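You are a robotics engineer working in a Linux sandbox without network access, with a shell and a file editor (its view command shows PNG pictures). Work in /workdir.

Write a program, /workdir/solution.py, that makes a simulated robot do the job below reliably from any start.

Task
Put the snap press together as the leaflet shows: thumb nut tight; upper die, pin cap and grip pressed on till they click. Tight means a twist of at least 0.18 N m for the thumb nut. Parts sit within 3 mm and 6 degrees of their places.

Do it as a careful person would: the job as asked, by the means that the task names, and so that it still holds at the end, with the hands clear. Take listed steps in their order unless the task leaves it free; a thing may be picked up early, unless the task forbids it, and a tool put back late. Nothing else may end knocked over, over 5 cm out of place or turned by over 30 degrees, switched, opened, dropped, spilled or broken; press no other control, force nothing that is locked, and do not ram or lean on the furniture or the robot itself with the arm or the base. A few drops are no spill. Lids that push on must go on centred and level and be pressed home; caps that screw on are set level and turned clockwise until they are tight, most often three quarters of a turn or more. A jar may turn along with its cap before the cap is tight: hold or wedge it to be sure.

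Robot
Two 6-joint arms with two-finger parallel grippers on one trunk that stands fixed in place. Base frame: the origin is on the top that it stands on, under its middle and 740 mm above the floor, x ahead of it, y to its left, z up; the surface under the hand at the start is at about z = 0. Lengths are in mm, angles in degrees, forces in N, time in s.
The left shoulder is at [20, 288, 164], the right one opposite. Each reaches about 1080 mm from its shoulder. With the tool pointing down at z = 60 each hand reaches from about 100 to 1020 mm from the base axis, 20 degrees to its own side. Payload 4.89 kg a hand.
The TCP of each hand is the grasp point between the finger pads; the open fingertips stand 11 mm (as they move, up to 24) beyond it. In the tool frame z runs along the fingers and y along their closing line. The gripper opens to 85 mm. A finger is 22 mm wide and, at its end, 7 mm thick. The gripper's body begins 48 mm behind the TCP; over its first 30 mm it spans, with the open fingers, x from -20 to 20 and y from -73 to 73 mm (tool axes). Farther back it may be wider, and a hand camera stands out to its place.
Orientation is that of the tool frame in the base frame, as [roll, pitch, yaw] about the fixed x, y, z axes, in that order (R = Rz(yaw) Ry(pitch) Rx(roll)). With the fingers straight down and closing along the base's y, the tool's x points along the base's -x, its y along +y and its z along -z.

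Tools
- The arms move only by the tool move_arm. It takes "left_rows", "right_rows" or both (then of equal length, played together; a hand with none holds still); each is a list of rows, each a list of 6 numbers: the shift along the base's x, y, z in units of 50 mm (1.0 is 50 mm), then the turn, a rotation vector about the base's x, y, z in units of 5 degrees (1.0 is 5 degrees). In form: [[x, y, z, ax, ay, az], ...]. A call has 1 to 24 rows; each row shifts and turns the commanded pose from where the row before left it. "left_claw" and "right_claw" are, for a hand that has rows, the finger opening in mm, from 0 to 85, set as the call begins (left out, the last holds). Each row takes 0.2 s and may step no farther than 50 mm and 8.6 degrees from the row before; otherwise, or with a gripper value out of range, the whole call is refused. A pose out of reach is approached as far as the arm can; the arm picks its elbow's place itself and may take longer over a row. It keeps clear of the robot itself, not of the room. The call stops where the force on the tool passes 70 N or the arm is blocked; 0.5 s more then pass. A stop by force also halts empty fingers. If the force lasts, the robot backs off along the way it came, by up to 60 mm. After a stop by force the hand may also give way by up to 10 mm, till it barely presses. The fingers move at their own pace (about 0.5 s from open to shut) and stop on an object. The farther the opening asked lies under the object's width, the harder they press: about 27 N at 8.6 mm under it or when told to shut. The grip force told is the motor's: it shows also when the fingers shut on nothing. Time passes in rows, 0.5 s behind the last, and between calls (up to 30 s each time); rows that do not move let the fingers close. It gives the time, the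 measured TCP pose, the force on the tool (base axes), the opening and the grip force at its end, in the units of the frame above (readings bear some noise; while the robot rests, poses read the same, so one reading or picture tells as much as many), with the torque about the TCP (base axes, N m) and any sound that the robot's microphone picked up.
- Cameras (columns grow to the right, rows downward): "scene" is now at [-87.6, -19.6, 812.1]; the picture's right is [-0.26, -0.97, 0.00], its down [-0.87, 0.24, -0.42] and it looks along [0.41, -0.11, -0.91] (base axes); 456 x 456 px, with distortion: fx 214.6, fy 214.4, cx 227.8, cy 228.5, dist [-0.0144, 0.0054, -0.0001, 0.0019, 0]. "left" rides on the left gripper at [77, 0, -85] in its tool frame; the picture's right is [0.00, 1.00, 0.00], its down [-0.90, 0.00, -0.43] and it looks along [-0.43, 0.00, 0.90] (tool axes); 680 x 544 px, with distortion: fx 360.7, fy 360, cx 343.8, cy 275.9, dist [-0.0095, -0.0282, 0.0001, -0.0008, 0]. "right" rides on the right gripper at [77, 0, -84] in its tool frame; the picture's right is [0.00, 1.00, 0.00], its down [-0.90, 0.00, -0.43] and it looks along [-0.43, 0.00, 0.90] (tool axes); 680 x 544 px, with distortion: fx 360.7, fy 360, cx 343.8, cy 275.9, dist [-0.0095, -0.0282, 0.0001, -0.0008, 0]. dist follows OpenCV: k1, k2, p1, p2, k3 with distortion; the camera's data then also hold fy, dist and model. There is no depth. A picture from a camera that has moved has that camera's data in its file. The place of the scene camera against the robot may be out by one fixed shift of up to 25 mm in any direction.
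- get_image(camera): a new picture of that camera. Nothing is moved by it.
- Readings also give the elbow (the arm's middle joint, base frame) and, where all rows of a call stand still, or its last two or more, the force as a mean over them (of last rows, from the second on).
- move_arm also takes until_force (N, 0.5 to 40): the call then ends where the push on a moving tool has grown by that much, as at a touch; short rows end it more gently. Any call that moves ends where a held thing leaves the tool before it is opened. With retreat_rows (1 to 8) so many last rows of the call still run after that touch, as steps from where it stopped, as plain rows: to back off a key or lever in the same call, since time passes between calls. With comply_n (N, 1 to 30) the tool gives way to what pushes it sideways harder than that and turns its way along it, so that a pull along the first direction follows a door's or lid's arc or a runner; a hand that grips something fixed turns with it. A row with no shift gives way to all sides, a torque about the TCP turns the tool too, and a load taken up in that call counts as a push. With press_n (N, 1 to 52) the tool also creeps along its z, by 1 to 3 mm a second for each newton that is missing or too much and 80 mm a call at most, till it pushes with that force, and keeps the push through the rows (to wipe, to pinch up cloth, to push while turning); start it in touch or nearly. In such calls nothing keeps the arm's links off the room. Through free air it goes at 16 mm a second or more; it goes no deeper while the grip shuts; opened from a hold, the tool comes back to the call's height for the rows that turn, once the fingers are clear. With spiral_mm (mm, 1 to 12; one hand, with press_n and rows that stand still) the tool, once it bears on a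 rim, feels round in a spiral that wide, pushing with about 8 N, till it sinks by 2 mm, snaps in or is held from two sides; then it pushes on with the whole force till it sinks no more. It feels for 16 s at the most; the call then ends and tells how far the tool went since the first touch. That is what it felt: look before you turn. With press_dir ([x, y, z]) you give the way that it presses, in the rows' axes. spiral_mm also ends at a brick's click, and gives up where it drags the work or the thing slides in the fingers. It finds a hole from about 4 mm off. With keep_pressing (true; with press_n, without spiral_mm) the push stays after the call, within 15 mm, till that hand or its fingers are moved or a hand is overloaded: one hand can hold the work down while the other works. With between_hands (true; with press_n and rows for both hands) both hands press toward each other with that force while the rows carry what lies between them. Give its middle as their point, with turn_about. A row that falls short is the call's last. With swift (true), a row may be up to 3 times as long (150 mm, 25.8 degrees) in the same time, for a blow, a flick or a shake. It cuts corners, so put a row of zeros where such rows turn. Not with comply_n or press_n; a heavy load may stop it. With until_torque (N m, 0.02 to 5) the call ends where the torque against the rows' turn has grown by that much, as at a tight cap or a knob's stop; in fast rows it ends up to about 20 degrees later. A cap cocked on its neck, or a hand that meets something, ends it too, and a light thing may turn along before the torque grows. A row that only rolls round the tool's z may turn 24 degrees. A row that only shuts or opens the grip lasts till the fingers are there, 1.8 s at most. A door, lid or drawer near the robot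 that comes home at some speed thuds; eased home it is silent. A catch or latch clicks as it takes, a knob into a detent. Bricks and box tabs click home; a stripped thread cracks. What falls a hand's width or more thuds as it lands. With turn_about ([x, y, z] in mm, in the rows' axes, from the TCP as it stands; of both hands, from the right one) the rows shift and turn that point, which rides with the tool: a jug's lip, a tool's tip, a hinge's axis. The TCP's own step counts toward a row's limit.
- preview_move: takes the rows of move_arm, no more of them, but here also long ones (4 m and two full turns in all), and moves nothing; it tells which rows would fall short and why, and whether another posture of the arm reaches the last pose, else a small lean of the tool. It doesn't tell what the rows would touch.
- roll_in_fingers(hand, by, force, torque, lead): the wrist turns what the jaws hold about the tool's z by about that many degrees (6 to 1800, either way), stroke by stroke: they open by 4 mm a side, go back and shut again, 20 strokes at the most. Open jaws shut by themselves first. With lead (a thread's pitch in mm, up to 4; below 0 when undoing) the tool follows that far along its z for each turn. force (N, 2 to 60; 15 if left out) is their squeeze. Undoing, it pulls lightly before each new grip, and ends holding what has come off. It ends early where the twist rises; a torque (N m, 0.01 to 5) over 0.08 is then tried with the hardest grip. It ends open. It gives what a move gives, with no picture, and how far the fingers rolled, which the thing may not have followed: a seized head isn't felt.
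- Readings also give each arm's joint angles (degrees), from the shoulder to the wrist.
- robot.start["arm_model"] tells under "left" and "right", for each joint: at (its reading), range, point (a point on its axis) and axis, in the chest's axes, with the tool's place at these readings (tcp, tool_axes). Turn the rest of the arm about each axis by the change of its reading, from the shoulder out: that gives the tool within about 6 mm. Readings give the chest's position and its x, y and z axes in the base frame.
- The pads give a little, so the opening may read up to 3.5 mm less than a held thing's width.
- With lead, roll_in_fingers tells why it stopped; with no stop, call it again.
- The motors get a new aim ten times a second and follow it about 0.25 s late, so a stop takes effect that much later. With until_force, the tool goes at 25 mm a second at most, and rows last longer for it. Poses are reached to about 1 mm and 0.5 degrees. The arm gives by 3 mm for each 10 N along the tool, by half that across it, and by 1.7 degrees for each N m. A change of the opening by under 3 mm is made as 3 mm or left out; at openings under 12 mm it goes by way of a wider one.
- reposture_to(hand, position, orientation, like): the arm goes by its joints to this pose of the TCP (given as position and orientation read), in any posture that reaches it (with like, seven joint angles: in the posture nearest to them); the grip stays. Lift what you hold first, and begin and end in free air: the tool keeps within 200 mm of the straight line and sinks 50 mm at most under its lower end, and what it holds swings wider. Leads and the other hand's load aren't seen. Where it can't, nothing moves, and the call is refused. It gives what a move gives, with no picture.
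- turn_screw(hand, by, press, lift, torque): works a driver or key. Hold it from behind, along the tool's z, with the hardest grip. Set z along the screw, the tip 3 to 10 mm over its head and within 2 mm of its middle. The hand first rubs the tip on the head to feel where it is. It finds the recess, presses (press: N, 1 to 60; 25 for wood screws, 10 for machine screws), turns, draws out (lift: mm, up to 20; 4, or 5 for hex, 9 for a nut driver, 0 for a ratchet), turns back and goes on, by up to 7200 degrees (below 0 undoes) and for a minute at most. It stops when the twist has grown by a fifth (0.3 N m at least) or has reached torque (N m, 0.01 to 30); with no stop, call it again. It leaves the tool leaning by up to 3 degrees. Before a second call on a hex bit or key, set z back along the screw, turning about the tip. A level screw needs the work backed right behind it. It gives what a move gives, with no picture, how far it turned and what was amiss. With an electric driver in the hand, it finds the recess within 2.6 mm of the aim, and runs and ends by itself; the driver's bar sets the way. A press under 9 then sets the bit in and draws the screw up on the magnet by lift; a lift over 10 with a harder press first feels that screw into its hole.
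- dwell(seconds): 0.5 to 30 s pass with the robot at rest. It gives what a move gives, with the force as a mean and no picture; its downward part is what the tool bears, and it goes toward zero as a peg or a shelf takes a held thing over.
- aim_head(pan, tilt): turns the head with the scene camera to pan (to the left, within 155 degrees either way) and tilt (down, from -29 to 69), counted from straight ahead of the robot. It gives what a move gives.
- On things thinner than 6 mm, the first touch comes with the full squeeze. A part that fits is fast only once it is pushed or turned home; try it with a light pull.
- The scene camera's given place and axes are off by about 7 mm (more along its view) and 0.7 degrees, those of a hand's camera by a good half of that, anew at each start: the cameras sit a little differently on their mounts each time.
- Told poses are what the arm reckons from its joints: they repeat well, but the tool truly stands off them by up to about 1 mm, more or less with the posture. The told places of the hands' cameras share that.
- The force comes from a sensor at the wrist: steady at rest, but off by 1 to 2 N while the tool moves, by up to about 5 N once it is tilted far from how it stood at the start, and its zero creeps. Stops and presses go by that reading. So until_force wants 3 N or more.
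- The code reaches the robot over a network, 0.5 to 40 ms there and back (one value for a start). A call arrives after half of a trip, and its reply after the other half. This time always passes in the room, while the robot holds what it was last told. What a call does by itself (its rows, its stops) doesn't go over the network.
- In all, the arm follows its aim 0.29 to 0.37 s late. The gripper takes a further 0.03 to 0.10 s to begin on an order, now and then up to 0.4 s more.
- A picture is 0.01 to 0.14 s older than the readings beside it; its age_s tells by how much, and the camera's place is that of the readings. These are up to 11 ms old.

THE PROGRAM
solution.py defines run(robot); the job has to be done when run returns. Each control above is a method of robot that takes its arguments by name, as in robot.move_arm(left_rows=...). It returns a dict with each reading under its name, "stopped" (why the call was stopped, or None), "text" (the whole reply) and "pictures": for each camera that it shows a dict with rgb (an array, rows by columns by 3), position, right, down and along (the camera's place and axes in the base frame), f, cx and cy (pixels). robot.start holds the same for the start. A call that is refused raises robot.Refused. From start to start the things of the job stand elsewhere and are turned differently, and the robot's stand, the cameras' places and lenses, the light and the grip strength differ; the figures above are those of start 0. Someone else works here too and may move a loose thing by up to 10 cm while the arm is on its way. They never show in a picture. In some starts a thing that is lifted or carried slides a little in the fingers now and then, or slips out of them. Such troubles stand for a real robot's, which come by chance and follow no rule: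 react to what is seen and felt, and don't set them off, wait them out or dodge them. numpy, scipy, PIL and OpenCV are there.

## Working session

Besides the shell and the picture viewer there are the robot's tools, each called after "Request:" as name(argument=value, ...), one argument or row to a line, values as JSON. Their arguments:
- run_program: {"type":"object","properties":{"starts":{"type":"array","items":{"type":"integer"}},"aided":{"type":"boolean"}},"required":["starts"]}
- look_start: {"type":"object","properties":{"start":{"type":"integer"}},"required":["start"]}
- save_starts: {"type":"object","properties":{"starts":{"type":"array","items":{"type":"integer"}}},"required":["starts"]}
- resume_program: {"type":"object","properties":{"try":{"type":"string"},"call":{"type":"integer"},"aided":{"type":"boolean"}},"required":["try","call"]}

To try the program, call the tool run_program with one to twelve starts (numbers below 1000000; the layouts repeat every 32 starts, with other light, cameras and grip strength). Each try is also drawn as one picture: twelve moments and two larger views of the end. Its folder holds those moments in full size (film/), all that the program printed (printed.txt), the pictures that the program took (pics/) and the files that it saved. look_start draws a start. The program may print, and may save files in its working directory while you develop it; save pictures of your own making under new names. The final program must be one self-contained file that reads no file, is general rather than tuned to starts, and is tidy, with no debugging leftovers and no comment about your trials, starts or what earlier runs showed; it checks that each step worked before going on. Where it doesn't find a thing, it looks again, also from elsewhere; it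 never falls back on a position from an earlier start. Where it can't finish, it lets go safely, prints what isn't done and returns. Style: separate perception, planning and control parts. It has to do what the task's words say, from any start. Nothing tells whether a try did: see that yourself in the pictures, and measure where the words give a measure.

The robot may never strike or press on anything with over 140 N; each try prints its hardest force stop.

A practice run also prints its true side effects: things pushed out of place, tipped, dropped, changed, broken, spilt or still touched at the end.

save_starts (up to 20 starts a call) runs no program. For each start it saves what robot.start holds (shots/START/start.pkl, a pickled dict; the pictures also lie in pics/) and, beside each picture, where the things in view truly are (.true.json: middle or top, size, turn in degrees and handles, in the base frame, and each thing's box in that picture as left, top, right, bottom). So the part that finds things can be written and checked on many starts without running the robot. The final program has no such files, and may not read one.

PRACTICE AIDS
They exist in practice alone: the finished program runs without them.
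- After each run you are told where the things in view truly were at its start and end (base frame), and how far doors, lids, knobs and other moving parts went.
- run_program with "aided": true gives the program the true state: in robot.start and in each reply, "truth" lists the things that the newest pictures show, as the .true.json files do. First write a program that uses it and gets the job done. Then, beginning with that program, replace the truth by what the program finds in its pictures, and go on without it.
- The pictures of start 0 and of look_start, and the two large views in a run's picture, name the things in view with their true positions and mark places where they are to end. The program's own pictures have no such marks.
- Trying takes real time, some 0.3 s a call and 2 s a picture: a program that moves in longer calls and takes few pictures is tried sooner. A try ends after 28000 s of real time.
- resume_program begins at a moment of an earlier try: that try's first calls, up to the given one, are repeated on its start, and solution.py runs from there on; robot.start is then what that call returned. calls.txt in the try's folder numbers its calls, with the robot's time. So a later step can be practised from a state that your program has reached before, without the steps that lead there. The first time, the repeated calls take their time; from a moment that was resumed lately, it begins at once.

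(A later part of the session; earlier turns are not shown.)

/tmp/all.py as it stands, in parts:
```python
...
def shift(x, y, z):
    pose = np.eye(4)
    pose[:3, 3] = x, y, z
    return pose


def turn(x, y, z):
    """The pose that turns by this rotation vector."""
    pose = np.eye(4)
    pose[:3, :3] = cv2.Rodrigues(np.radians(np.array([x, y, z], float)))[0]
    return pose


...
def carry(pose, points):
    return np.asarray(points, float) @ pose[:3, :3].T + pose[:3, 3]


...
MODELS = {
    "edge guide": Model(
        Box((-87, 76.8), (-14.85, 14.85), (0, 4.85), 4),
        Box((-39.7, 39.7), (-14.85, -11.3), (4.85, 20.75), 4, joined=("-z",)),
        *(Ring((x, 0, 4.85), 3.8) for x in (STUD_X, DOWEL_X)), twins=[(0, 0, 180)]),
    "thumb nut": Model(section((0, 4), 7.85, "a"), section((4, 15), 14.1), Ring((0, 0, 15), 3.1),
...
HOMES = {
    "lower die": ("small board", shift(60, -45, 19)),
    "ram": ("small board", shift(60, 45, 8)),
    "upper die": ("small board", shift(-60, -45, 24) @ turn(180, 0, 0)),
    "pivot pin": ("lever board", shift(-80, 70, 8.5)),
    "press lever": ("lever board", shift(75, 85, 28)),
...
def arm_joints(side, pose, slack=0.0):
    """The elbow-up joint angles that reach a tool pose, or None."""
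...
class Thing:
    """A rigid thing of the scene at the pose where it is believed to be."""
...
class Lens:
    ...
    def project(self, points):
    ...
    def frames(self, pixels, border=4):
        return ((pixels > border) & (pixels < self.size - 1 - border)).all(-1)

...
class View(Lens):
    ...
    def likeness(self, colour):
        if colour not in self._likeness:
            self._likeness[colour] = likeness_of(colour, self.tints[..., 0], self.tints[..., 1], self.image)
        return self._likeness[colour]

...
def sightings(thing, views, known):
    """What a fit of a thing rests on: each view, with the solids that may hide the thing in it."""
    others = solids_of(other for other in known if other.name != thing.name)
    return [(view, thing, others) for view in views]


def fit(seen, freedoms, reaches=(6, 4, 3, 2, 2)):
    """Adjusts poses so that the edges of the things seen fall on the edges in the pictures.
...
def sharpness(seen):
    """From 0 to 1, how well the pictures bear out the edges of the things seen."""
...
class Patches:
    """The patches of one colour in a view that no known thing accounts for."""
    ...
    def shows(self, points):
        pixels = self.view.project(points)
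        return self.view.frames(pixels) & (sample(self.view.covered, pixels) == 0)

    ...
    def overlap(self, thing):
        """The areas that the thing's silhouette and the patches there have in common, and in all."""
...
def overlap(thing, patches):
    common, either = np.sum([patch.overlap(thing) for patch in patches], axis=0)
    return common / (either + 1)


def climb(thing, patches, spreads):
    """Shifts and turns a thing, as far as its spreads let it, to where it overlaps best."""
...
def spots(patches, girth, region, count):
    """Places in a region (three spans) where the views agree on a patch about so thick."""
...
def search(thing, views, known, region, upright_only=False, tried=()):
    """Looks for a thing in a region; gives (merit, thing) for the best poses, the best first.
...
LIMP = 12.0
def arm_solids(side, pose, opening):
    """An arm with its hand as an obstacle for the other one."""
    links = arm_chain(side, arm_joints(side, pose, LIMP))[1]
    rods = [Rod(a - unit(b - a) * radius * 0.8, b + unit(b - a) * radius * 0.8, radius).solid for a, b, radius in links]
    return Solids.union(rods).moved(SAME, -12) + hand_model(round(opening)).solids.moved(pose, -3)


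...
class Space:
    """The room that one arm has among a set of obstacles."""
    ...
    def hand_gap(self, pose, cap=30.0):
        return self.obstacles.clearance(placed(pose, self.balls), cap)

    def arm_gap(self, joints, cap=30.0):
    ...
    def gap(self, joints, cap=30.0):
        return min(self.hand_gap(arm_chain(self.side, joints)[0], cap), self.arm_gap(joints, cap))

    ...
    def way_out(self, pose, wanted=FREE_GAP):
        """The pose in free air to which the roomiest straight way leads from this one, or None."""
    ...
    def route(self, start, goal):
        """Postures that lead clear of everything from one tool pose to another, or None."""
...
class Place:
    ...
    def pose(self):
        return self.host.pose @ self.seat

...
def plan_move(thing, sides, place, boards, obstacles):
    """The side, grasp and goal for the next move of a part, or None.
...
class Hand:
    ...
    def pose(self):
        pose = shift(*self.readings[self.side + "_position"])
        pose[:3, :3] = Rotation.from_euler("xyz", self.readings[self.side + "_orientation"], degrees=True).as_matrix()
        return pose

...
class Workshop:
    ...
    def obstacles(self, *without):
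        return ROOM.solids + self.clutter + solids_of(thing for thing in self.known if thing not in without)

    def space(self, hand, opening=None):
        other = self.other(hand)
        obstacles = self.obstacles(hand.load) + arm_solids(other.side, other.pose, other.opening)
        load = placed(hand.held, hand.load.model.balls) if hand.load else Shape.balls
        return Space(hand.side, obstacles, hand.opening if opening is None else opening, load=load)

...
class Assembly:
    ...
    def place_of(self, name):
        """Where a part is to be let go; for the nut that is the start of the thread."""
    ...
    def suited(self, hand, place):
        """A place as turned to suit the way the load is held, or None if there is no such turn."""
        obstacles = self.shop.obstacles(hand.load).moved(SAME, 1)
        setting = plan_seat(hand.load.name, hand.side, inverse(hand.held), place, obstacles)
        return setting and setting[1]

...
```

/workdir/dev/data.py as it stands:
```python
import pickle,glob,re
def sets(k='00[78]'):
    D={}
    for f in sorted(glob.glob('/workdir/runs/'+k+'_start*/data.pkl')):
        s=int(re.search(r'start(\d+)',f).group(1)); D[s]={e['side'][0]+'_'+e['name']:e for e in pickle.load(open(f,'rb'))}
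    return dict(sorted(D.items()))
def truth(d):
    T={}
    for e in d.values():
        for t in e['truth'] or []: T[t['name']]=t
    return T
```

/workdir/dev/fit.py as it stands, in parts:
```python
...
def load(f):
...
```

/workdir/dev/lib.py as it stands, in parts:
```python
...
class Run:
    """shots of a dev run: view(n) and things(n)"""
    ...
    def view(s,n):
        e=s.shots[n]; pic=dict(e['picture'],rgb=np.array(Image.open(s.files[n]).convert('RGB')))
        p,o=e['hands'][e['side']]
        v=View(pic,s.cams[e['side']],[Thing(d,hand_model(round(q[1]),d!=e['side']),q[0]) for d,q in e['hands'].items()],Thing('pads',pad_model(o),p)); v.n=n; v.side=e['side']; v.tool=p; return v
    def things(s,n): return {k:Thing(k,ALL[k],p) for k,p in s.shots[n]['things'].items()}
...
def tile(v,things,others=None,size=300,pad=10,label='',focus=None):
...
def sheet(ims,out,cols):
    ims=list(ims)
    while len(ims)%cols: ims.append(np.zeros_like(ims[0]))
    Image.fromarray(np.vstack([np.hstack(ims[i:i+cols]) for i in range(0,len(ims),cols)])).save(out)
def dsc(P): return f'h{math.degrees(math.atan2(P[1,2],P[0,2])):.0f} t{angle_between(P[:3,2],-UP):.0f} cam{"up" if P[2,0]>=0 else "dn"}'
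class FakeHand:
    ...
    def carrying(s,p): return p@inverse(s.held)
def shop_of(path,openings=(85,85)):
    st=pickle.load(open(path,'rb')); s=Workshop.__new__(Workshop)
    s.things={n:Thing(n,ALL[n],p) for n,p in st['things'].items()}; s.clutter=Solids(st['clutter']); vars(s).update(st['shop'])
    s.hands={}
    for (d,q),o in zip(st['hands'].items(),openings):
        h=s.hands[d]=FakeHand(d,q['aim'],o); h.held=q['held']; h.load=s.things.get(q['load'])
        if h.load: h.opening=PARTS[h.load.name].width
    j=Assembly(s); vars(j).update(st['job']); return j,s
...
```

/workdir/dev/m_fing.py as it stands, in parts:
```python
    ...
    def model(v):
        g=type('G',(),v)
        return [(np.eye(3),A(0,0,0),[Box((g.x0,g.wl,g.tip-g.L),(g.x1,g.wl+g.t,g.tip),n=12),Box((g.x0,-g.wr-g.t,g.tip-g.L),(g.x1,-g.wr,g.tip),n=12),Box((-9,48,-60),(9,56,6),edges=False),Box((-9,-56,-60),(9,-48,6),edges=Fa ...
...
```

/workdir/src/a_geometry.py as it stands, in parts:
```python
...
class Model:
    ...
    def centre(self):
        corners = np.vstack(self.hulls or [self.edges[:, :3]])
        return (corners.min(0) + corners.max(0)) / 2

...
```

```bash
cd /workdir; awk '/DONE mount edge guide/,/DONE tighten/' runs/038_start6/log.txt | cut -c1-250 | head -60; echo; awk '/DONE mount lower die/,/TROUBLE/' runs/038_start7/log.txt | cut -c1-250
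```

```text
#96 t190 DONE mount edge guide
#96 t190 == state edge guide done
#102 t200   search 0.70 thumb nut c[228.13 269.81  12.67] ax[-0.71 -0.    0.71] err[ 0.13 -0.19  0.67] tilt 45 1s
#102 t200   plan left to press tip r4.7 h7.1 pick h104 t14 camup 5s
#105 t208   follow 0.65 d[ 0.11 -0.26  0.19] thumb nut c[228.24 269.55  12.86] ax[-0.71 -0.    0.71] err[ 0.24 -0.45  0.86] tilt 45
#110 t214   follow 0.58 d[-0.05  0.06  0.17] thumb nut c[228.19 269.61  13.04] ax[-0.71 -0.    0.71] err[ 0.19 -0.39  1.04] tilt 45
#113 t218   picked thumb nut opening 26.4 cpu 0s
#113 t218 == state picked thumb nut
#115 t225 TROUBLE thumb nut : the left arm finds no free way @ ['mount', 'line_up', 'travel', 'travel'] l:[226.8 265.   65.2] h105 t14 camup o26.4 F[-1.2  0.7 -1.3] r:[ 329.3 -468.3  349.5] h-90 t0 camdn o38.1 F[-0.1  0.1 -0.1]
#115 t225 == state trouble
#118 t229 TROUBLE thumb nut : the left arm finds no free way @ ['mount', 'line_up', 'travel', 'travel'] l:[226.8 265.   65.2] h105 t14 camup o26.4 F[-1.1  0.7 -1.3] r:[ 328.5 -468.7  349.2] h-135 t0 camup o38.1 F[0.1 0.4 0.1]
#118 t229 == state trouble
#121 t232 TROUBLE thumb nut : the left arm finds no free way @ ['mount', 'line_up', 'travel', 'travel'] l:[226.8 265.   65.2] h105 t14 camup o26.4 F[-1.4  0.8 -1.5] r:[ 328.4 -467.4  350.2] h-135 t0 camup o38.1 F[-0.1  0.2 -0.5]
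#121 t232 == state trouble
#139 t254   press [0.65, 0.61, 0.74] [329.03 -18.67  -0.1   -0.01  -0.02   0.1 ] [330.0, -20.0, 98.0]
#151 t278   press [0.26, 0.64, 0.62] [329.13 -18.45   0.06   0.08   0.01  -0.06] [330.0, -20.0, 98.0]
#151 t278   gauge 0.53 h60 t50 camup views 3 d[-1.11 -0.07  2.23] r[ 0.09 11.6   0.07] slack [0. 0. 0.] [ 1.09 -0.29 -0.47] [-0.21 -0.49 -0.04] thumb nut c[259.55 -13.05  59.12] ax[-0.11 -0.17  0.98] err[ 0.55 -0.05 -0.88] tilt 0 | host [0. 0. 0.]
#164 t293   press [0.56, 0.63, 0.6] [329.85 -20.76   0.23   0.01  -0.02   0.04] [330.0, -20.0, 98.0]
#164 t293   gauge 0.57 h70 t39 camup views 3 d[ 1.08  0.26 -1.96] r[-0.   -2.7   0.04] slack [0. 0. 0.] [-2.02 -0.04 -0.5 ] [-0.34  1.15 -1.21] thumb nut c[258.43 -13.17  63.29] ax[0.02 0.04 1.  ] err[-0.57 -0.17  0.29] tilt 11 | host [0. 0. 0.]
#166 t297    [move_arm] {'until_force': 6} l:p[255.7 -26.9  72. ] F[-2.4  3.8  0.1] T[-0.28 -0.27 -0.41] o26.4 g42.2 stop=stopped in row 6 (left hand): ASKED 
#166 t297   slide left 6.48 F[-2.4  3.8  0.1] off [-0.04 -0.02  6.48 -0.06  0.33 -0.05]
#167 t304    [move_arm] {'press_n': 8, 'press_dir': [0.00028637231353398937, 0.00026088479419139604, -0.9999999249649313], 'spiral_mm': 3} l:p[255.5 -25.6  67.3] F[-3.1  2.7 -0.6] T[-0.27 -0.39 -0.56] o26.4 g42.7 stop=stopped in row 2 (left hand): it
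#167 t304     ["left joints allow a turn about the tool's z of: [140.0, -210.0]", 'the left tool went since the first touch: [-0.3, 1.4, -4.8]', 'stopped in row 2 (left hand): it sank and bears again, or is held from two sides; the commanded pose is 
#168 t305    [move_arm] {'until_force': 6} l:p[255.5 -25.6  67.3] F[-3.1  3.6 -0.2] T[-0.24 -0.36 -0.53] o26.4 g42.6 stop=stopped in row 2 (left hand): ASKED 
#168 t305   slide left 2.27 F[-3.1  3.6 -0.2] off [-0.   -0.    2.27 -0.    0.    0.  ]
#169 t322    [move_arm] {'press_n': 8, 'press_dir': [0.00028637231353398937, 0.00026088479419139604, -0.9999999249649313], 'spiral_mm': 3} l:p[254.7 -25.   65.8] F[ 2.5 -5.4  4.7] T[-0.39 -0.3  -0.61] o26.8 g42.3 stop= {'the left tool went since the 
#169 t322     ["left hand out of reach, approached as far as the arm can: row 2 (row 2: the arm would meet the robot's body; short by 0.0 mm and 0.0 degrees)", "left joints allow a turn about the tool's z of: [0.0, -210.0]", 'the left tool went since
#170 t324   slide left 0.87 F[ 2.4 -5.1  4.9] off [ 0.02 -0.01  0.87 -0.    0.   -0.1 ]
#176 t329   inspect [0.74, 0.69, 0.74] off [0.51 1.06 0.35] thumb nut c[260.34 -14.76  48.56] ax[-0.04 -0.02  1.  ] err[ 1.34 -1.76  0.56] tilt 0
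#176 t329 DONE mount thumb nut
#176 t329 == state nut set
#268 t549    [move_arm] {'until_torque': 0.24} r:p[247.3 -15.8  64.4] F[0.1 0.7 0.9] T[-0.05  0.03 -0.44] o26.4 g42.4 stop=stopped in row 10 (right hand): the torque grew by the amount asked; the commanded pose is now the measured one 
#271 t552   stroke 0.24 reached True aside [-0.03 -0.02  0.  ] nut -74.0 [258.0, -16.0, 42.0]
#274 t555    [move_arm] {'until_torque': 0.24} r:p[251.1 -24.4  64. ] F[-0.1  0.5  0.9] T[ 0.08  0.   -0.33] o27.5 g42.7 stop=stopped in row 2 (right hand): the torque grew by the amount asked; the commanded pose is now the measured one 
#277 t557   stroke 0.24 reached True aside [ 0.12  0.17 -0.  ] nut -75.0 [258.0, -16.0, 42.0]
#280 t560    [move_arm] {'until_torque': 0.42} r:p[251.  -24.4  64.1] F[-0.8  0.7  1.7] T[ 0.08  0.06 -0.34] o27.9 g42.9 stop=stopped in row 3 (right hand): the torque grew by the amount asked; the commanded pose is now the measured one 
#283 t562   stroke 0.42 reached True aside [-0.04  0.09  0.  ] nut -75.0 [257.0, -16.0, 42.0]
#288 t565   inspect [0.67, 0.0, 0.67] off [-0.75  0.06 -0.37] thumb nut c[259.08 -15.75  42.34] ax[0. 0. 1.] err[2.08 0.25 0.34] tilt 0
#288 t565 DONE tighten thumb nut

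#268 t515 DONE mount lower die
#268 t515 == state lower die done
#274 t525   search 0.73 guide bushing c[204.46 358.36  10.85] ax[-0.98 -0.01  0.18] err[ 0.46  0.36 -2.15] tilt 79 1s
#274 t525   plan right to press tip r6.3 h40.8 pick h132 t15 camup 5s
#275 t534 TROUBLE guide bushing : the right arm finds no free way @ ['mount', 'fetch', 'g', 'pick', 'travel', 'travel'] l:[329.6 478.8 350.5] h64 t0 camdn o85.3 F[ 0.  -0.1  0. ] r:[279.5 -19.7 128.4] h15 t60 camdn o85.3 F[-0.3  1.4 -0.6]
```

```bash
cd /workdir; grep -E "stroke|until_torque" runs/038_start7/log.txt | cut -c1-170; cat > /tmp/t31.py <<'EOF'
exec(open('/workdir/dev/lib.py').read())
def why(shop,hand,goal,opening):
    other=shop.other(hand)
    sp=shop.space(hand,opening); end=sp.way_out(goal); j=arm_joints(hand.side,goal,LIMP)
    beside = Space(hand.side, arm_solids(other.side, other.pose, other.opening), opening)
    print(' goal',goal[:3,3],dsc(goal),'joints',j,'handgap',sp.hand_gap(goal),'armgap',sp.arm_gap(j),'beside',beside.gap(j),'end',None if end is None else end[:3,3])
    if end is not None:
        sp=shop.space(hand,max(opening,hand.opening))
        f=arm_joints(hand.side,hand.pose,LIMP); l=arm_joints(hand.side,end,4)
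        print(' first',f,sp.gap(f),'last',l,sp.gap(l)); t=time.time(); r=sp.route(hand.pose,end); print(r,time.time()-t)
job,shop=shop_of('runs/038_start6/state115.pkl',(28,38)); h=shop.hands['left']
pl=job.place_of('thumb nut'); t=job.suited(h,pl); why(shop,h,h.carrying(t.poised),h.opening)
job,shop=shop_of('runs/038_start7/state275.pkl'); th=shop.things['guide bushing']; pl=job.place_of(th.name)
side,g,goal=plan_move(th,('left','right'),pl,shop.boards,shop.obstacles(th)); h=shop.hands[side]; print(side); why(shop,h,th.pose@g,44)
EOF
OMP_NUM_THREADS=1 python3 /tmp/t31.py
```

```text
#208 t426    [move_arm] {'until_torque': 0.24} l:p[249.   33.5  63.4] F[-0.3 -1.2 -1.1] T[ 0.22 -0.09 -0.24] o26.7 g26.7 stop=stopped in row 8 (left hand): the torque gre
#211 t429   stroke 0.24 reached True aside [-0.11  0.05  0.  ] nut 155.0 [259.0, 35.0, 42.0]
#214 t432    [move_arm] {'until_torque': 0.24} l:p[252.5  28.7  63.8] F[ 0.5 -1.3 -0.1] T[ 0.08 -0.03 -0.18] o26.7 g26.7 stop=stopped in row 4 (left hand): the torque gre
#217 t434   stroke 0.24 reached True aside [ 0.15 -0.17  0.  ] nut 154.0 [259.0, 35.0, 42.0]
#220 t439    [move_arm] {'until_torque': 0.42} l:p[251.3  27.7  64. ] F[-0.7 -0.2 -0.1] T[-0.02 -0.14 -0.13] o26.7 g26.6 stop=stopped in row 9 (left hand): the torque gre
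#223 t442   stroke 0.42 reached True aside [ 0.    0.03 -0.  ] nut 154.0 [259.0, 35.0, 42.0]
 goal [251.67 -25.69  75.75] h60 t50 camup joints [ 68.11  29.9   98.22  91.44 127.03 -38.96] handgap 7.332957432253095 armgap -31.65587754363382 beside -31.65587754363382 end None
right
 goal [185.68 354.81  31.9 ] h132 t15 camup joints [ 66.66  45.52  76.4  128.24  76.24  68.05] handgap -68.16599933233783 armgap -54.962761814292506 beside -68.1659993323378 end None
```

```bash
cd /workdir; cat > /tmp/t32.py <<'EOF'
exec(open('/workdir/dev/lib.py').read())
R=Run('038_start3'); ns=[n for n in sorted(R.shots) if n<=40]
g=Thing('edge guide',MODELS['edge guide'],shift(369,-247,24)@turn(0,0,86)@shift(*-MODELS['edge guide'].centre))
ims=[]
for n in ns:
    v=R.view(n); p=v.project(g.centre)
    if v.frames(p):
        a=tile(v,[],size=400,pad=20,label=f'{n}',focus=g) if 0 else None
        f=v.project(carry(g.pose,np.vstack(g.model.hulls))); c=(f.min(0)+f.max(0))/2; S=400/((f.max(0)-f.min(0)).max()+40)
        M=np.array([[S,0,200-S*c[0]],[0,S,200-S*c[1]]])
        im=cv2.warpAffine((255*np.clip(v.image,0,1)**.75).astype(np.uint8),M,(400,400),flags=cv2.INTER_CUBIC); cv2.putText(im,str(n),(3,14),0,.5,(0,255,255))
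        lk=cv2.warpAffine((255*v.likeness('grey')).astype(np.uint8),M,(400,400))
        ims+=[im,np.dstack([lk]*3)]
sheet(ims,'/tmp/o.png',4)
EOF
OMP_NUM_THREADS=1 python3 /tmp/t32.py
```

```text
(no output)
```

View /tmp/o.png

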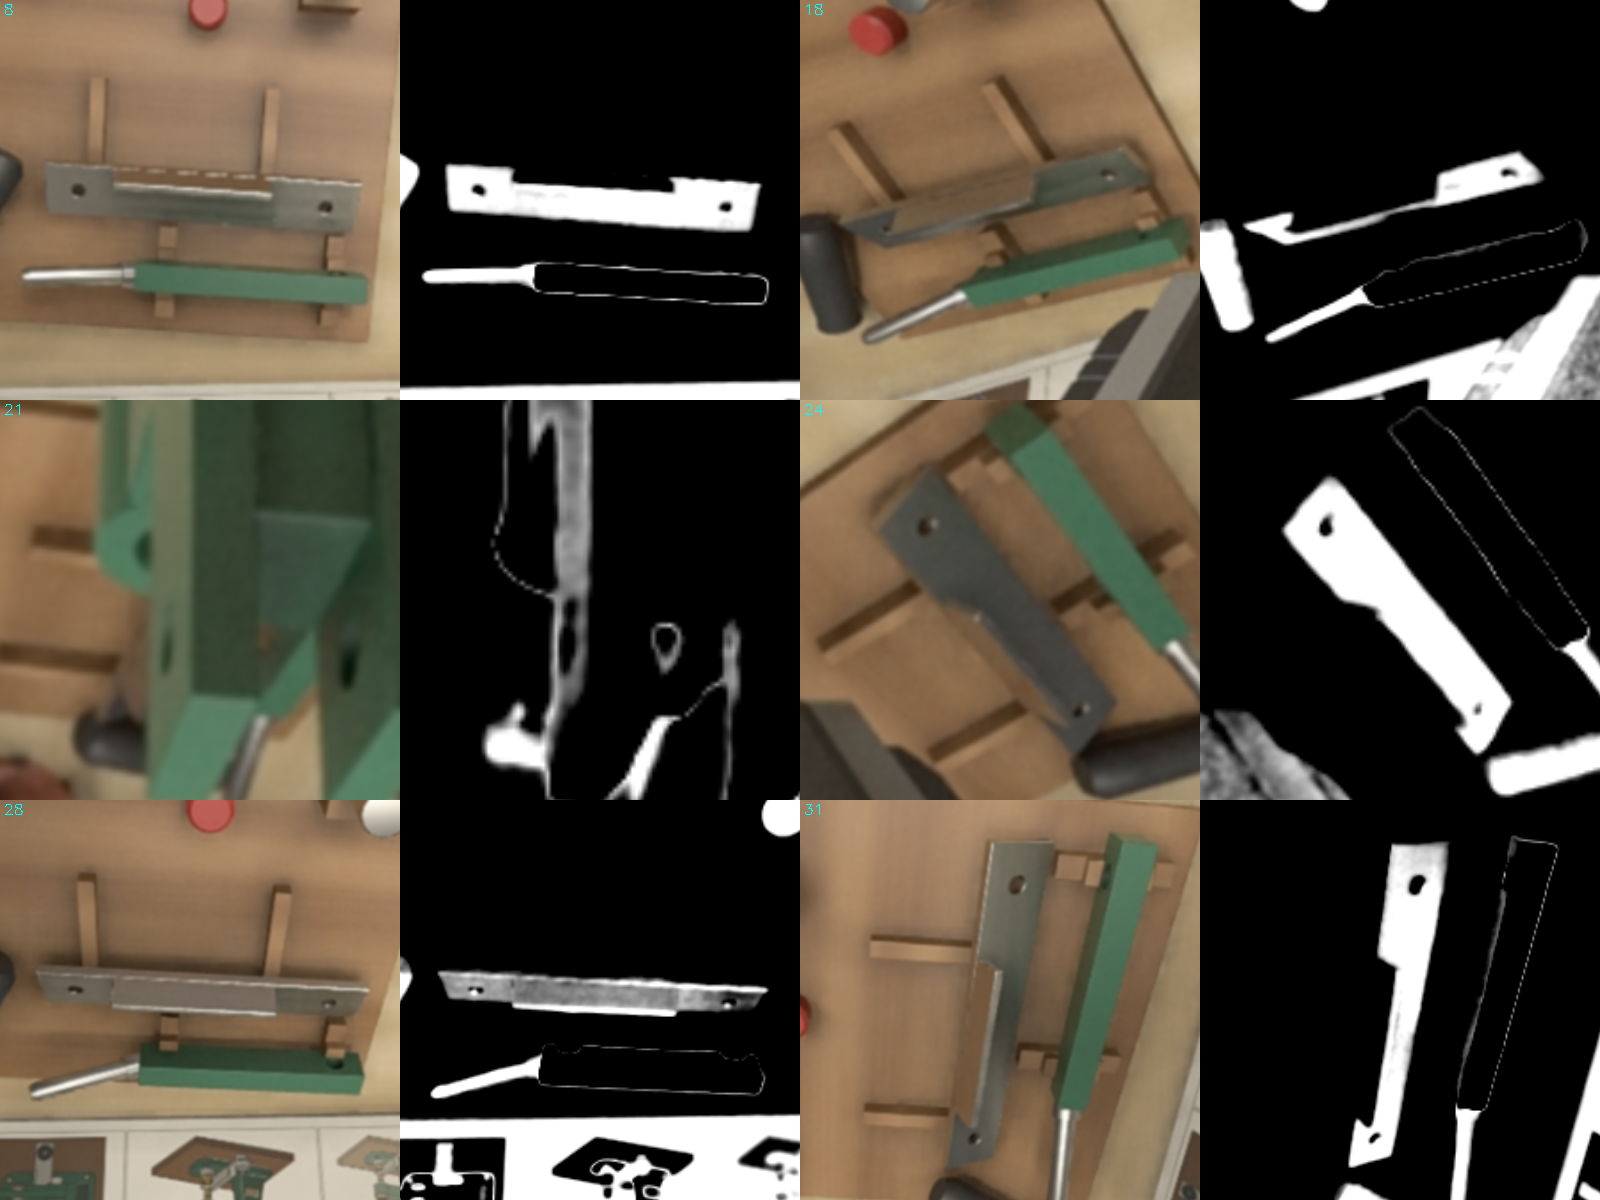

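```bash
cd /workdir; sed -n '/^class Model/,$p' src/a_geometry.py; cat > /tmp/t33.py <<'EOF'
exec(open('/workdir/dev/lib.py').read())
R=Run('038_start3'); ns=[n for n in sorted(R.shots) if n<=40]; V=[R.view(n) for n in ns]
job,shop=shop_of(R.dir+'/state40.pkl'); M=MODELS['edge guide']; print(M.girth,M.radius)
known=[t for t in shop.known if t.name in('press','press board','leaflet','small board','lever board') or t.name in HOMES]
P=[Patches(v,'grey',known) for v in V]
reg=((150,490),(30-500,30+450),(8,44))
print(np.array(spots(P,M.girth,reg,16)))
g=Thing('edge guide',M,shift(369,-247,24)@turn(0,0,86)@turn(-25,0,0)@shift(*-M.centre))
for roll in(25,-25):
  for yaw in (86,266):
    g=Thing('edge guide',M,shift(369,-247,24)@turn(0,0,yaw)@turn(roll,0,0)@shift(*-M.centre))
    near=sorted([p for p in P if p.shows(g.centre[None,None]).all()],key=lambda p:np.linalg.norm(p.view.eye-g.centre))[:4]
    o=overlap(g,near); c,h=climb(g,near,(1,)*6)
    seen=sightings(g,[p.view for p in near],known); fit(seen,[(g,(10,10,10,20,20,20))],(8,5,4,3,2))
    print(roll,yaw,[p.view.n for p in near],o,sharpness(seen),overlap(g,near),g.centre,'climb',c,h.centre,h.pose[:3,2])
t=time.time()
for m,th in search(g,V,known,reg)[:10]: print(round(m,2),th.centre,th.pose[:3,0],th.pose[:3,2])
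print(time.time()-t)
EOF
OMP_NUM_THREADS=1 python3 /tmp/t33.py
```

```text
class Model:
    """The shape of one rigid thing in its own frame.

    The shapes are of the colour named, the trim is of any other.  twins are
    the turns about its centre after which its silhouette is much the same.
    """

    def __init__(self, *shapes, colour="grey", trim=(), twins=()):
        self.coloured, self.shapes, self.colour = shapes, (*shapes, *trim), colour
        self.twins = [SAME] + [turn(*vector) for vector in twins]
        self.solids = Solids.union([shape.solid for shape in self.shapes])
        self.edges = np.vstack([shape.edges for shape in self.shapes])

    def balls(self):
        return np.vstack([shape.balls for shape in self.shapes])

    def hulls(self):
        return [shape.corners for shape in self.coloured if len(shape.solid.rows)]

    def centre(self):
        corners = np.vstack(self.hulls or [self.edges[:, :3]])
        return (corners.min(0) + corners.max(0)) / 2

    def girth(self):
        """The middle one of its three extents."""
        return np.median(np.ptp(np.vstack(self.hulls), axis=0))

    def is_round(self):
        return not any(isinstance(shape, Box) for shape in self.shapes)

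    def radius(self):
        return np.linalg.norm(np.vstack([self.edges[:, :3], *self.hulls]) - self.centre, axis=1).max()

    def outline(self, eye):
        """Points and tangents of the edges that the thing itself does not hide."""
        edges = np.vstack([self.edges] + [shape.contour(eye) for shape in self.shapes])
        return edges[~self.solids.hide(edges[:, :3], eye)]


def upright(x, y, zs, radius, step=None, rims="ab"):
    return Rod((x, y, zs[0]), (x, y, zs[1]), radius, step, rims)


def section(zs, radius, rims="ab", step=2.0):
    """A stretch of a turned part, whose axis is z."""
    return upright(0, 0, zs, radius, step, rims)

29.7 83.87951552673633
[[ 260.87   34.69   29.6 ]
 [ 334.78  261.05   22.4 ]
 [ 356.96 -354.96   22.4 ]
 [ 390.22   34.69   29.6 ]
 [ 475.22  279.61    8.  ]
 [ 371.74 -210.23   15.2 ]
 [ 371.74 -195.39   22.4 ]
 [ 371.74 -180.55   22.4 ]
 [ 371.74 -362.38   22.4 ]
 [ 393.91 -377.23   22.4 ]
 [ 334.78  275.9     8.  ]
 [ 345.87  197.97   22.4 ]
 [ 364.35 -314.14   15.2 ]
 [ 478.91  398.36    8.  ]
 [ 342.17  480.     15.2 ]
 [ 356.96 -340.12   36.8 ]]
25 86 [31, 28, 8, 24] 0.4894697 0.40769517 0.49786532 [ 370.89 -246.48   24.59] climb 0.541014 [ 374.55 -247.39   20.25] [ 0.63 -0.04  0.77]
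25 266 [31, 28, 8, 24] 0.4564982 0.28593048 0.44979647 [ 364.46 -245.45   34.58] climb 0.48007104 [ 362.77 -249.97   15.53] [-0.56  0.04  0.83]
-25 86 [31, 28, 8, 24] 0.4742064 0.2760531 0.4735281 [ 365.55 -245.48   35.73] climb 0.56577003 [ 363.51 -250.02    9.53] [-0.89  0.06  0.46]
-25 266 [31, 28, 8, 24] 0.5592668 0.4843837 0.5771189 [ 370.12 -246.33   25.42] climb 0.64323753 [ 374.82 -247.41   20.58] [ 0.63 -0.04  0.77]
0.5 [482.24 351.04   9.31] [0.01 1.   0.  ] [ 0.1  -0.    0.99]
0.5 [478.87 351.22  11.35] [-0.01 -1.    0.01] [-0.28  0.01  0.96]
0.5 [478.3  350.98  13.15] [-0.01 -1.   -0.  ] [-0.27  0.    0.96]
0.48 [479.52 350.92  13.  ] [-0.01 -1.    0.  ] [-0.12  0.    0.99]
0.47 [478.16 350.78  13.95] [0.01 1.   0.  ] [-0.27  0.    0.96]
0.43 [476.   350.66  15.29] [-0.    1.    0.03] [-0.39 -0.03  0.92]
0.42 [477.39 351.25  11.96] [-0.02 -1.    0.01] [-0.52  0.01  0.85]
0.42 [478.07 372.47  14.29] [-0.   -1.   -0.01] [-0.27 -0.01  0.96]
0.38 [349.47 557.27  19.74] [-0.02  0.99  0.11] [-0.08 -0.11  0.99]
0.38 [348.92 551.31  30.88] [-0.01  1.    0.1 ] [-0.14 -0.1   0.98]
9.05134105682373
```

```bash
cd /workdir; for d in runs/*; do echo "$(basename $d):$(ls $d | grep -cE 'state|data.pkl'):$(ls $d/pics 2>/dev/null| grep -c png)"; done | tr '\n' ' '; du -sh runs; python3 - <<'EOF'
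import json,glob
for s in (0,1,3,11,13,18):
    for f in glob.glob(f'/workdir/shots/{s}/**/*scene.true.json',recursive=True):
        j=json.load(open(f))
        for t in (j if isinstance(j,list) else j.get('things',j)):
            if 'felt' in t['name']: print(s,{k:v for k,v in t.items() if k!='box'})
EOF
```

```text
003_start5:0:3 004_start5:0:14 005_start5:0:23 006_start5:0:17 007_start0:1:14 007_start13:1:14 007_start3:1:15 007_start7:1:15 008_start1:1:15 008_start11:1:15 008_start12:1:15 008_start18:1:15 008_start21:1:14 008_start23:1:15 008_start28:1:15 008_start30:1:15 008_start4:1:15 008_start6:1:15 009_start35:1:28 009_start38:1:28 009_start39:1:27 009_start45:1:25 009_start55:1:28 009_start60:0:3 010_start35:0:13 010_start5:0:13 011_start35:1:14 011_start5:1:15 012_start35:1:19 012_start5:3:23 013_start5:4:10 014_start5:0:0 015_start5:0:0 016_start5:0:0 017_start5:1:6 018_start5:0:0 019_start5:0:1 020_start5:0:10 021_start5:8:25 022_start5:0:7 023_start5:1:11 024_start5:7:33 025_start5:3:3 026_start5:2:10 027_start5:4:4 028_start5:2:8 029_start5:3:3 030_start5:0:0 031_start5:5:15 032_start5:0:0 033_start5:2:8 034_start5:2:10 035_start5:5:14 036_start5:0:4 037_start5:8:24 038_start0:8:50 038_start1:28:132 038_start3:8:52 038_start4:7:44 038_start6:28:135 038_start7:15:82 1.1G	runs
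```

```bash
cd /workdir; for s in 1 6 7; do grep -E "inspect|gauge" runs/038_start$s/log.txt | sed -E 's/ slack.*\] ([a-z]+ ?[a-z]*) c\[/ \1 c[/; s/ c\[[^]]*\] ax\[[^]]*\]//; s/\| host.*//' | cut -c1-150; echo; done
```

```text
#67 t127   gauge 0.57 h1 t10 camdn views 3 d[-0.79  1.51 -0.83] r[ 0.73 -0.32 -0.38] edge guide err[1.06 1.36 0.41] tilt 0 
#77 t140   inspect [0.63, 0.7, 0.54] off [ 0.43  0.23 -0.25] edge guide err[ 0.36  1.02 -0.53] tilt 0
#119 t213   gauge 0.48 h50 t20 camup views 3 d[ 1.16 -0.27  0.87] r[-0.02 -1.52  0.01] thumb nut err[ 0.15 -0.13 -0.49] tilt 3 
#128 t224   inspect [0.58, 0.56, 0.57] off [-0.08  1.3  -0.04] thumb nut err[-0.04  0.94 -0.06] tilt 0
#172 t324   inspect [0.39, 0.0, 0.11, 0.72] off [-1.25  0.53  1.24] thumb nut err[-1.21  0.16 -3.28] tilt 0
#206 t374   gauge 0.46 h140 t60 camup views 3 d[-0.06  0.07  0.1 ] r[-0.06  1.03 -0.1 ] lower die err[ 0.63 -0.98 -0.35] tilt 0 
#216 t387   inspect [0.51, 0.56, 0.42] off [0.39 0.02 0.39] lower die err[ 1.2  -0.48 -0.8 ] tilt 0
#243 t430   gauge 0.53 h-158 t0 camup views 3 d[-0.22  0.12  0.84] r[0.56 0.05 0.  ] guide bushing err[ 0.54 -0.36  0.13] tilt 1 
#252 t442   inspect [0.56, 0.63, 0.47] off [ 0.1   0.37 -0.06] guide bushing err[ 1.03 -0.61 -0.75] tilt 0
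#283 t498   gauge 0.42 h-160 t90 camup views 3 d[-0.69 -0.07 -0.35] r[ 0.   -0.87 -0.02] return spring err[ 0.42  0.42 -0.27] tilt 180 
#292 t508   inspect [0.47, 0.55, 0.35] off [-0.27 -0.39  0.18] return spring err[ 1.13 -0.52 -0.41] tilt 180
#325 t557   gauge 0.57 h83 t1 camup views 3 d[ 1.   -0.24 -0.33] r[0.37 0.29 0.  ] ram err[ 0.3  -0.65  0.23] tilt 180 
#336 t574   inspect [0.58, 0.58, 0.0] off [0.03 0.31 0.18] ram err[ 0.66 -0.6   0.09] tilt 180
#391 t687   gauge 0.47 h-169 t51 camdn views 3 d[ 0.76 -0.14 -1.18] r[-0.01 -2.71  0.13] upper die err[-0.03  0.18  0.64] tilt 179 
#413 t719   inspect [0.52, 0.52, 0.0] off [-0.56 -0.02  0.02] upper die err[0.78 0.62 0.6 ] tilt 179
#440 t757   gauge 0.63 h-135 t0 camup views 3 d[ 0.51 -0.7  -0.61] r[-0.49  0.22  0.27] press lever err[  0.42  25.51 -11.56] tilt 65 
#449 t769   inspect [0.56, 0.58, 0.51] off [ 0.16  0.34 -0.59] press lever err[  0.7   25.38 -11.68] tilt 65
#477 t813   gauge 0.58 h23 t56 camdn views 3 d[-1.03 -0.2   2.32] r[0.57 0.05 0.46] pivot pin err[1.92 0.39 0.55] tilt 91 
#485 t824   inspect [0.57, 0.49, 0.61] off [-0.67  0.92 -1.27] pivot pin err[1.48 1.83 0.19] tilt 90
#548 t929   gauge 0.60 h-165 t52 camdn views 3 d[ 2.91  1.2  -0.85] r[-0.4   1.05 -0.51] pin cap err[ 0.99 -0.97  0.97] tilt 89 
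#570 t962   inspect [0.45, 0.38, 0.43] off [ 0.92 -0.65  0.78] pin cap err[ 1.26 -1.33  0.77] tilt 90
#599 t1032   gauge 0.64 h-122 t40 camup views 3 d[ 2.43 -0.36 -0.37] r[ 0.33  0.35 -1.42] lever grip err[0.57 0.43 0.4 ] tilt 65 
#620 t1062   inspect [0.69, 0.64, 0.7] off [ 0.69  1.13 -0.09] lever grip err[ 1.06 -0.76 -0.09] tilt 65

#72 t146   gauge 0.57 h0 t30 camup views 3 d[-1.23 -1.15 -3.89] r[-1.32  0.92 -0.31] edge guide err[-1.97  2.15 -1.63] tilt 2 
#85 t176   gauge 0.62 h3 t29 camup views 3 d[ 1.04 -0.08  0.22] r[1.28 0.06 0.89] edge guide err[-1.17  2.11 -0.79] tilt 3 
#96 t190   inspect [0.66, 0.66, 0.63] off [-0.15 -0.33 -0.47] edge guide err[-1.52  1.38 -1.36] tilt 0
#151 t278   gauge 0.53 h60 t50 camup views 3 d[-1.11 -0.07  2.23] r[ 0.09 11.6   0.07] thumb nut err[ 0.55 -0.05 -0.88] tilt 0 
#164 t293   gauge 0.57 h70 t39 camup views 3 d[ 1.08  0.26 -1.96] r[-0.   -2.7   0.04] thumb nut err[-0.57 -0.17  0.29] tilt 11 
#176 t329   inspect [0.74, 0.69, 0.74] off [0.51 1.06 0.35] thumb nut err[ 1.34 -1.76  0.56] tilt 0
#288 t565   inspect [0.67, 0.0, 0.67] off [-0.75  0.06 -0.37] thumb nut err[2.08 0.25 0.34] tilt 0
#320 t612   gauge 0.61 h120 t60 camup views 3 d[ 0.36  0.06 -1.02] r[-0.04  0.07 -0.07] lower die err[ 0.87 -1.22 -0.09] tilt 0 
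#330 t622   inspect [0.51, 0.49, 0.47] off [-0.06  0.22  0.1 ] lower die err[ 1.02 -0.51 -0.52] tilt 0
#364 t678   gauge 0.62 h157 t0 camup views 3 d[-0.02 -0.35  0.21] r[0.28 0.19 0.01] guide bushing err[-0.01  0.16  0.76] tilt 0 
#372 t688   inspect [0.62, 0.62, 0.6] off [ 0.19 -0.24  0.06] guide bushing err[-0.41  0.22  0.49] tilt 0
#400 t740   gauge 0.45 h-160 t80 camup views 3 d[-0.11  0.56  0.01] r[-0.16 -1.31 -0.37] return spring err[-0.01  0.51 -0.  ] tilt 6 
#408 t749   inspect [0.56, 0.54, 0.54] off [-0.94 -0.17  0.22] return spring err[0.67 0.98 0.03] tilt 0
#436 t791   gauge 0.61 h-153 t0 camup views 3 d[-0.08  0.35 -0.26] r[-0.12  0.63  0.  ] ram err[-0.16  0.25  0.91] tilt 180 
#446 t808   inspect [0.55, 0.49, 0.58] off [-0.24  0.23  0.33] ram err[-0.57  0.71  0.86] tilt 180
#496 t920   gauge 0.52 h-169 t50 camdn views 3 d[ 1.07 -0.18  0.48] r[0.07 0.02 0.08] upper die err[-0.87 -0.49  0.76] tilt 180 
#516 t950   inspect [0.46, 0.46, 0.0] off [-0.86 -0.26  0.32] upper die err[-0.8   0.24  1.14] tilt 180
#545 t992   gauge 0.64 h-50 t1 camup views 3 d[ 0.86  0.33 -0.64] r[-0.22 -0.08 -0.09] press lever err[ -0.85  25.92 -11.74] tilt 65 
#554 t1004   inspect [0.62, 0.56, 0.64] off [ 0.32  0.76 -0.93] press lever err[ -0.96  26.2  -11.89] tilt 65
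#585 t1061   gauge 0.55 h29 t61 camdn views 3 d[-1.02  0.71  0.01] r[-0.21 -0.41 -0.28] pivot pin err[-0.19  1.12 -0.22] tilt 91 
#595 t1075   inspect [0.59, 0.52, 0.64] off [-0.81  0.93 -1.13] pivot pin err[-1.41  1.61 -0.6 ] tilt 90
#626 t1160   gauge 0.55 h-164 t52 camdn views 3 d[ 0.76 -1.36  1.18] r[0.56 1.08 0.61] pin cap err[-1.21  1.71  0.27] tilt 89 
#648 t1196   inspect [0.51, 0.0, 0.51] off [0.36 0.13 0.19] pin cap err[-1.58  2.6  -0.11] tilt 90
#681 t1254   gauge 0.58 h-147 t24 camdn views 3 d[ 0.04 -0.73 -0.83] r[-0.04  0.23  0.25] lever grip err[-1.57  1.81  0.33] tilt 65 
#702 t1285   inspect [0.6, 0.55, 0.61] off [ 0.61 -1.38  0.36] lever grip err[-0.82 -0.1  -0.56] tilt 65

#69 t132   gauge 0.58 h0 t19 camdn views 3 d[ 0.71  1.46 -0.35] r[ 0.66  0.08 -0.75] edge guide err[ 0.02  0.4  -0.34] tilt 1 
#78 t143   inspect [0.6, 0.59, 0.59] off [-0.54 -0.07 -0.21] edge guide err[ 0.66  0.92 -0.45] tilt 0
#111 t205   gauge 0.50 h60 t20 camup views 3 d[ 0.7  -0.47  0.18] r[0.12 0.76 0.  ] thumb nut err[-0.74  0.13  0.27] tilt 0 
#119 t215   inspect [0.57, 0.59, 0.53] off [ 0.13 -0.01  0.7 ] thumb nut err[-0.63 -0.14  0.89] tilt 0
#228 t446   inspect [0.52, 0.62, 0.39] off [ 0.08 -0.19  0.3 ] thumb nut err[ 0.3  -0.33  0.99] tilt 0
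#258 t503   gauge 0.55 h130 t60 camup views 3 d[ 0.17 -0.06 -0.8 ] r[0.   0.46 0.01] lower die err[ 1.1  -0.64  0.51] tilt 0 
#268 t515   inspect [0.55, 0.56, 0.5] off [-0.25  0.26 -0.03] lower die err[ 0.46 -0.24 -0.46] tilt 0
```

```bash
cd /workdir; sed -n '1,/^class Model/p' src/a_geometry.py | head -300
```

```text
"""Puts the snap press together as its leaflet shows.

Lengths are in mm, angles in degrees, forces in N.  A pose is a 4 x 4 matrix.
The file has five parts: geometry and models, perception, planning, control,
and the job itself.
"""
import copy
import functools
import itertools
import math
from dataclasses import dataclass, field, replace

import cv2
import numpy as np
from scipy.spatial.transform import Rotation


class Trouble(Exception):
    """A step went wrong in a way that another attempt may put right."""


# =============================================================================
# Geometry and models
# =============================================================================

SAME = np.eye(4)
UP = np.array([0.0, 0.0, 1.0])


def shift(x, y, z):
    pose = np.eye(4)
    pose[:3, 3] = x, y, z
    return pose


def turn(x, y, z):
    """The pose that turns by this rotation vector."""
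    pose = np.eye(4)
    pose[:3, :3] = cv2.Rodrigues(np.radians(np.array([x, y, z], float)))[0]
    return pose


def inverse(pose):
    back = np.eye(4)
    back[:3, :3] = pose[:3, :3].T
    back[:3, 3] = -pose[:3, 3] @ pose[:3, :3]
    return back


def carry(pose, points):
    return np.asarray(points, float) @ pose[:3, :3].T + pose[:3, 3]


def placed(pose, balls):
    return np.hstack([carry(pose, balls[:, :3]), balls[:, 3:]])


def cross(a, b):
    return np.array([a[1] * b[2] - a[2] * b[1], a[2] * b[0] - a[0] * b[2], a[0] * b[1] - a[1] * b[0]])


def unit(vector):
    vector = np.asarray(vector, float)
    return vector / (np.linalg.norm(vector, axis=-1, keepdims=True) + 1e-12)


def rotation_vector(pose):
    return Rotation.from_matrix(pose[:3, :3]).as_rotvec(degrees=True)


def angle_between(a, b):
    return math.degrees(math.acos(np.clip(unit(a) @ unit(b), -1, 1)))


def pointing(axis):
    """The least turn that takes z to this direction."""
    hinge = cross(UP, unit(axis))
    hinge = unit(hinge) if np.linalg.norm(hinge) > 1e-9 else np.array([1.0, 0, 0])
    return turn(*hinge * angle_between(UP, axis))


def leaning(heading, tilt, roll=0):
    """A tool orientation: z points down, tilted towards the heading.

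    With no roll the camera is on the upper side of the hand.
    """
    return turn(0, 0, heading) @ turn(0, -tilt, 0) @ turn(180, 0, 0) @ turn(0, 0, roll)


def between(a, b, share):
    """The pose at this share of the straight way from a to b."""
    pose = turn(*share * rotation_vector(b @ inverse(a))) @ a
    pose[:3, 3] = a[:3, 3] + share * (b[:3, 3] - a[:3, 3])
    return pose


def spread(low, high, step):
    """Evenly spaced values from low to high, no more than a step apart."""
    return np.linspace(low, high, max(1, math.ceil(abs(high - low) / step - 1e-9)) + 1)


class Solids:
    """A set of boxes and cylinders that answers distance and sight queries.

    A row holds a frame (9 + 3 numbers), half sizes (3), whether it is round,
    and a margin that is added to distances from it.
    """

    def __init__(self, rows=()):
        self.rows = np.array(rows, float).reshape(-1, 17)
        self.axes = self.rows[:, :9].reshape(-1, 3, 3)
        self.centres = self.rows[:, 9:12]
        self.halves = self.rows[:, 12:15]
        self.round = self.rows[:, 15] > 0
        self.margins = self.rows[:, 16]

    @classmethod
    def one(cls, frame, halves, is_round):
        return cls([[*frame[:3, :3].ravel(), *frame[:3, 3], *halves, is_round, 0]])

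    @classmethod
    def union(cls, sets):
        return cls(np.vstack([np.zeros((0, 17))] + [s.rows for s in sets]))

    def __add__(self, other):
        return Solids.union([self, other])

    def moved(self, pose, margin=0.0):
        rows = self.rows.copy()
        rows[:, :9] = (pose[:3, :3] @ self.axes).reshape(-1, 9)
        rows[:, 9:12] = carry(pose, self.centres)
        rows[:, 16] += margin
        return Solids(rows)

    def grown(self, by):
        rows = self.rows.copy()
        rows[:, 12:15] += by
        return Solids(rows)

    def near(self, point, reach):
        return Solids(self.rows[self.distances(np.array([point]))[:, 0] < reach])

    def above(self, height):
        return Solids(self.rows[self.centres[:, 2] + (np.abs(self.axes[:, 2]) * self.halves).sum(1) > height])

    def in_line(self, point, eye, reach):
        """The solids that may stand between the eye and what lies within reach of a point."""
        way = point - eye
        shares = np.clip((self.centres - eye) @ way / (way @ way), 0, 1)
        aside = np.linalg.norm(self.centres - eye - shares[:, None] * way, axis=1)
        return Solids(self.rows[aside < reach + np.linalg.norm(self.halves, axis=1)])

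    def local(self, points):
        """The x, y and z of every point in every solid's frame."""
        axes = self.axes.transpose(2, 0, 1)
        return axes @ points.T - (axes * self.centres).sum(2, keepdims=True)

    def distances(self, points):
        """Signed distance of every point from every solid."""
        x, y, z = np.abs(self.local(points))
        x[self.round], y[self.round] = np.sqrt(x[self.round] ** 2 + y[self.round] ** 2), -1e6
        x, y, z = (values - half[:, None] for values, half in zip((x, y, z), self.halves.T))
        outside = np.sqrt(np.maximum(x, 0) ** 2 + np.maximum(y, 0) ** 2 + np.maximum(z, 0) ** 2)
        return outside + np.minimum(np.maximum(np.maximum(x, y), z), 0) + self.margins[:, None]

    def clearance(self, balls, cap=60.0):
        """Least gap to these balls (x, y, z, radius), told up to a cap."""
        middle = balls[:, :3].mean(0)
        reach = (np.linalg.norm(balls[:, :3] - middle, axis=1) + balls[:, 3]).max()
        close = self.near(middle, reach + cap)
        return (close.distances(balls[:, :3]) - balls[:, 3]).min(initial=cap)

    def hide(self, points, eye):
        """Which points lie behind a solid as seen from the eye."""
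        start = self.local(points)
        ray = self.local(np.array([eye])) - start
        ray[np.abs(ray) < 1e-9] = 1e-9
        halves = self.halves.T[..., None] - 0.15
        first, second = (-halves - start) / ray, (halves - start) / ray
        enter, leave = np.minimum(first, second), np.maximum(first, second)
        flat, slope = start[:2, self.round], ray[:2, self.round]
        a, b = (slope ** 2).sum(0), (slope * flat).sum(0)
        root = np.sqrt(np.maximum(b * b - a * ((flat ** 2).sum(0) - halves[0, self.round] ** 2), 0))
        enter[0, self.round], leave[0, self.round] = (-b - root) / a, (-b + root) / a
        enter, leave = enter.max(0), leave.min(0)
        return ((leave > np.maximum(enter, 0)) & (enter < 1)).any(0)


class Shape:
    """A piece of a model: its solid, its edges and balls that cover its skin."""

    solid = Solids()
    edges = np.zeros((0, 6))
    balls = np.zeros((0, 4))

    def contour(self, eye):
        """Points and tangents of the edges that depend on the viewpoint."""
        return np.zeros((0, 6))


def line_edges(a, b, step):
    a, b = np.asarray(a, float), np.asarray(b, float)
    count = max(2, round(np.linalg.norm(b - a) / step))
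    shares = (np.arange(count)[:, None] + 0.5) / count
    return np.hstack([a + (b - a) * shares, np.tile(unit(b - a), (count, 1))])


def circle_edges(centre, axis, radius, step):
    across, along = pointing(axis)[:3, :2].T
    angles = np.linspace(0, 2 * np.pi, max(10, round(2 * np.pi * radius / step)), endpoint=False)[:, None]
    return np.hstack([np.asarray(centre) + radius * (across * np.cos(angles) + along * np.sin(angles)),
                      along * np.cos(angles) - across * np.sin(angles)])


class Line(Shape):
    def __init__(self, a, b, step=3):
        self.edges = line_edges(a, b, step)


class Ring(Shape):
    def __init__(self, centre, radius, axis=UP, step=2.5):
        self.edges = circle_edges(centre, axis, radius, step)


class Box(Shape):
    """A box; step is the spacing of its edge samples (None: no edges to be seen).

    joined names the faces, such as '-z', along which it merges with a neighbour.
    """

    def __init__(self, xs, ys, zs, step=None, joined=(), frame=SAME, grid=8):
        self.spans = np.sort(np.array([xs, ys, zs], float))
        self.frame, self.grid = frame, grid
        self.solid = Solids.one(frame @ shift(*self.spans.mean(1)), np.ptp(self.spans, axis=1) / 2, False)
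        lines = []
        for along, sides in itertools.product(range(3), itertools.product((0, 1), repeat=2)):
            across = [axis for axis in range(3) if axis != along]
            if step and not any("-+"[side] + "xyz"[axis] in joined for axis, side in zip(across, sides)):
                ends = np.empty((2, 3))
                ends[:, along] = self.spans[along]
                ends[:, across] = self.spans[across, sides]
                lines.append(line_edges(*carry(frame, ends), step))
        self.edges = np.vstack([Shape.edges] + lines)

    def balls(self):
        points = np.array(list(itertools.product(*(spread(*span, self.grid) for span in self.spans))))
        on_skin = (np.isclose(points, self.spans[:, 0]) | np.isclose(points, self.spans[:, 1])).any(1)
        return np.pad(carry(self.frame, points[on_skin]), ((0, 0), (0, 1)))

    @property
    def corners(self):
        return carry(self.frame, list(itertools.product(*self.spans)))


class Rod(Shape):
    """A cylinder, or a cone if two radii are given; rims tells which ends show an edge."""

    def __init__(self, a, b, radius, step=None, rims="ab"):
        self.a, self.b = np.asarray(a, float), np.asarray(b, float)
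        self.radii = np.broadcast_to(np.asarray(radius, float), 2)
        self.step, self.axis, self.length = step, unit(self.b - self.a), np.linalg.norm(self.b - self.a)
        self.solid = Solids.one(shift(*(self.a + self.b) / 2) @ pointing(self.axis),
                                (self.radii.min(), self.radii.min(), self.length / 2), True)
        if step:
            self.edges = np.vstack([Shape.edges] + [
                circle_edges(end, self.axis, r, step)
                for key, end, r in zip("ab", (self.a, self.b), self.radii) if key in rims])

    def hoops(self, shares, step):
        return np.vstack([circle_edges(self.a + share * (self.b - self.a), self.axis,
                                       np.interp(share, (0, 1), self.radii), step)[:, :3] for share in shares])

    def balls(self):
        return np.pad(self.hoops(spread(0, 1, 12 / self.length), 8), ((0, 0), (0, 1)))

    def corners(self):
        return self.hoops((0, 1), 4)

    def contour(self, eye):
        height = (eye - self.a) @ self.axis
        outward = eye - self.a - height * self.axis
        radius = self.radii[0] + (self.radii[1] - self.radii[0]) * height / self.length
        cosine = radius / (np.linalg.norm(outward) + 1e-9)
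        if not self.step or abs(cosine) >= 1:
            return super().contour(eye)
        outward = unit(outward)
        sideways = cross(self.axis, outward) * math.sqrt(1 - cosine ** 2)
        return np.vstack([line_edges(self.a + side * self.radii[0], self.b + side * self.radii[1], self.step)
                          for side in (outward * cosine + sideways, outward * cosine - sideways)])


def rod_balls(a, b, radius):
    shares = spread(0, 1, radius / np.linalg.norm(b - a))[:, None]
    return np.hstack([a + (b - a) * shares, np.full_like(shares, radius)])


class Link(Rod):
```

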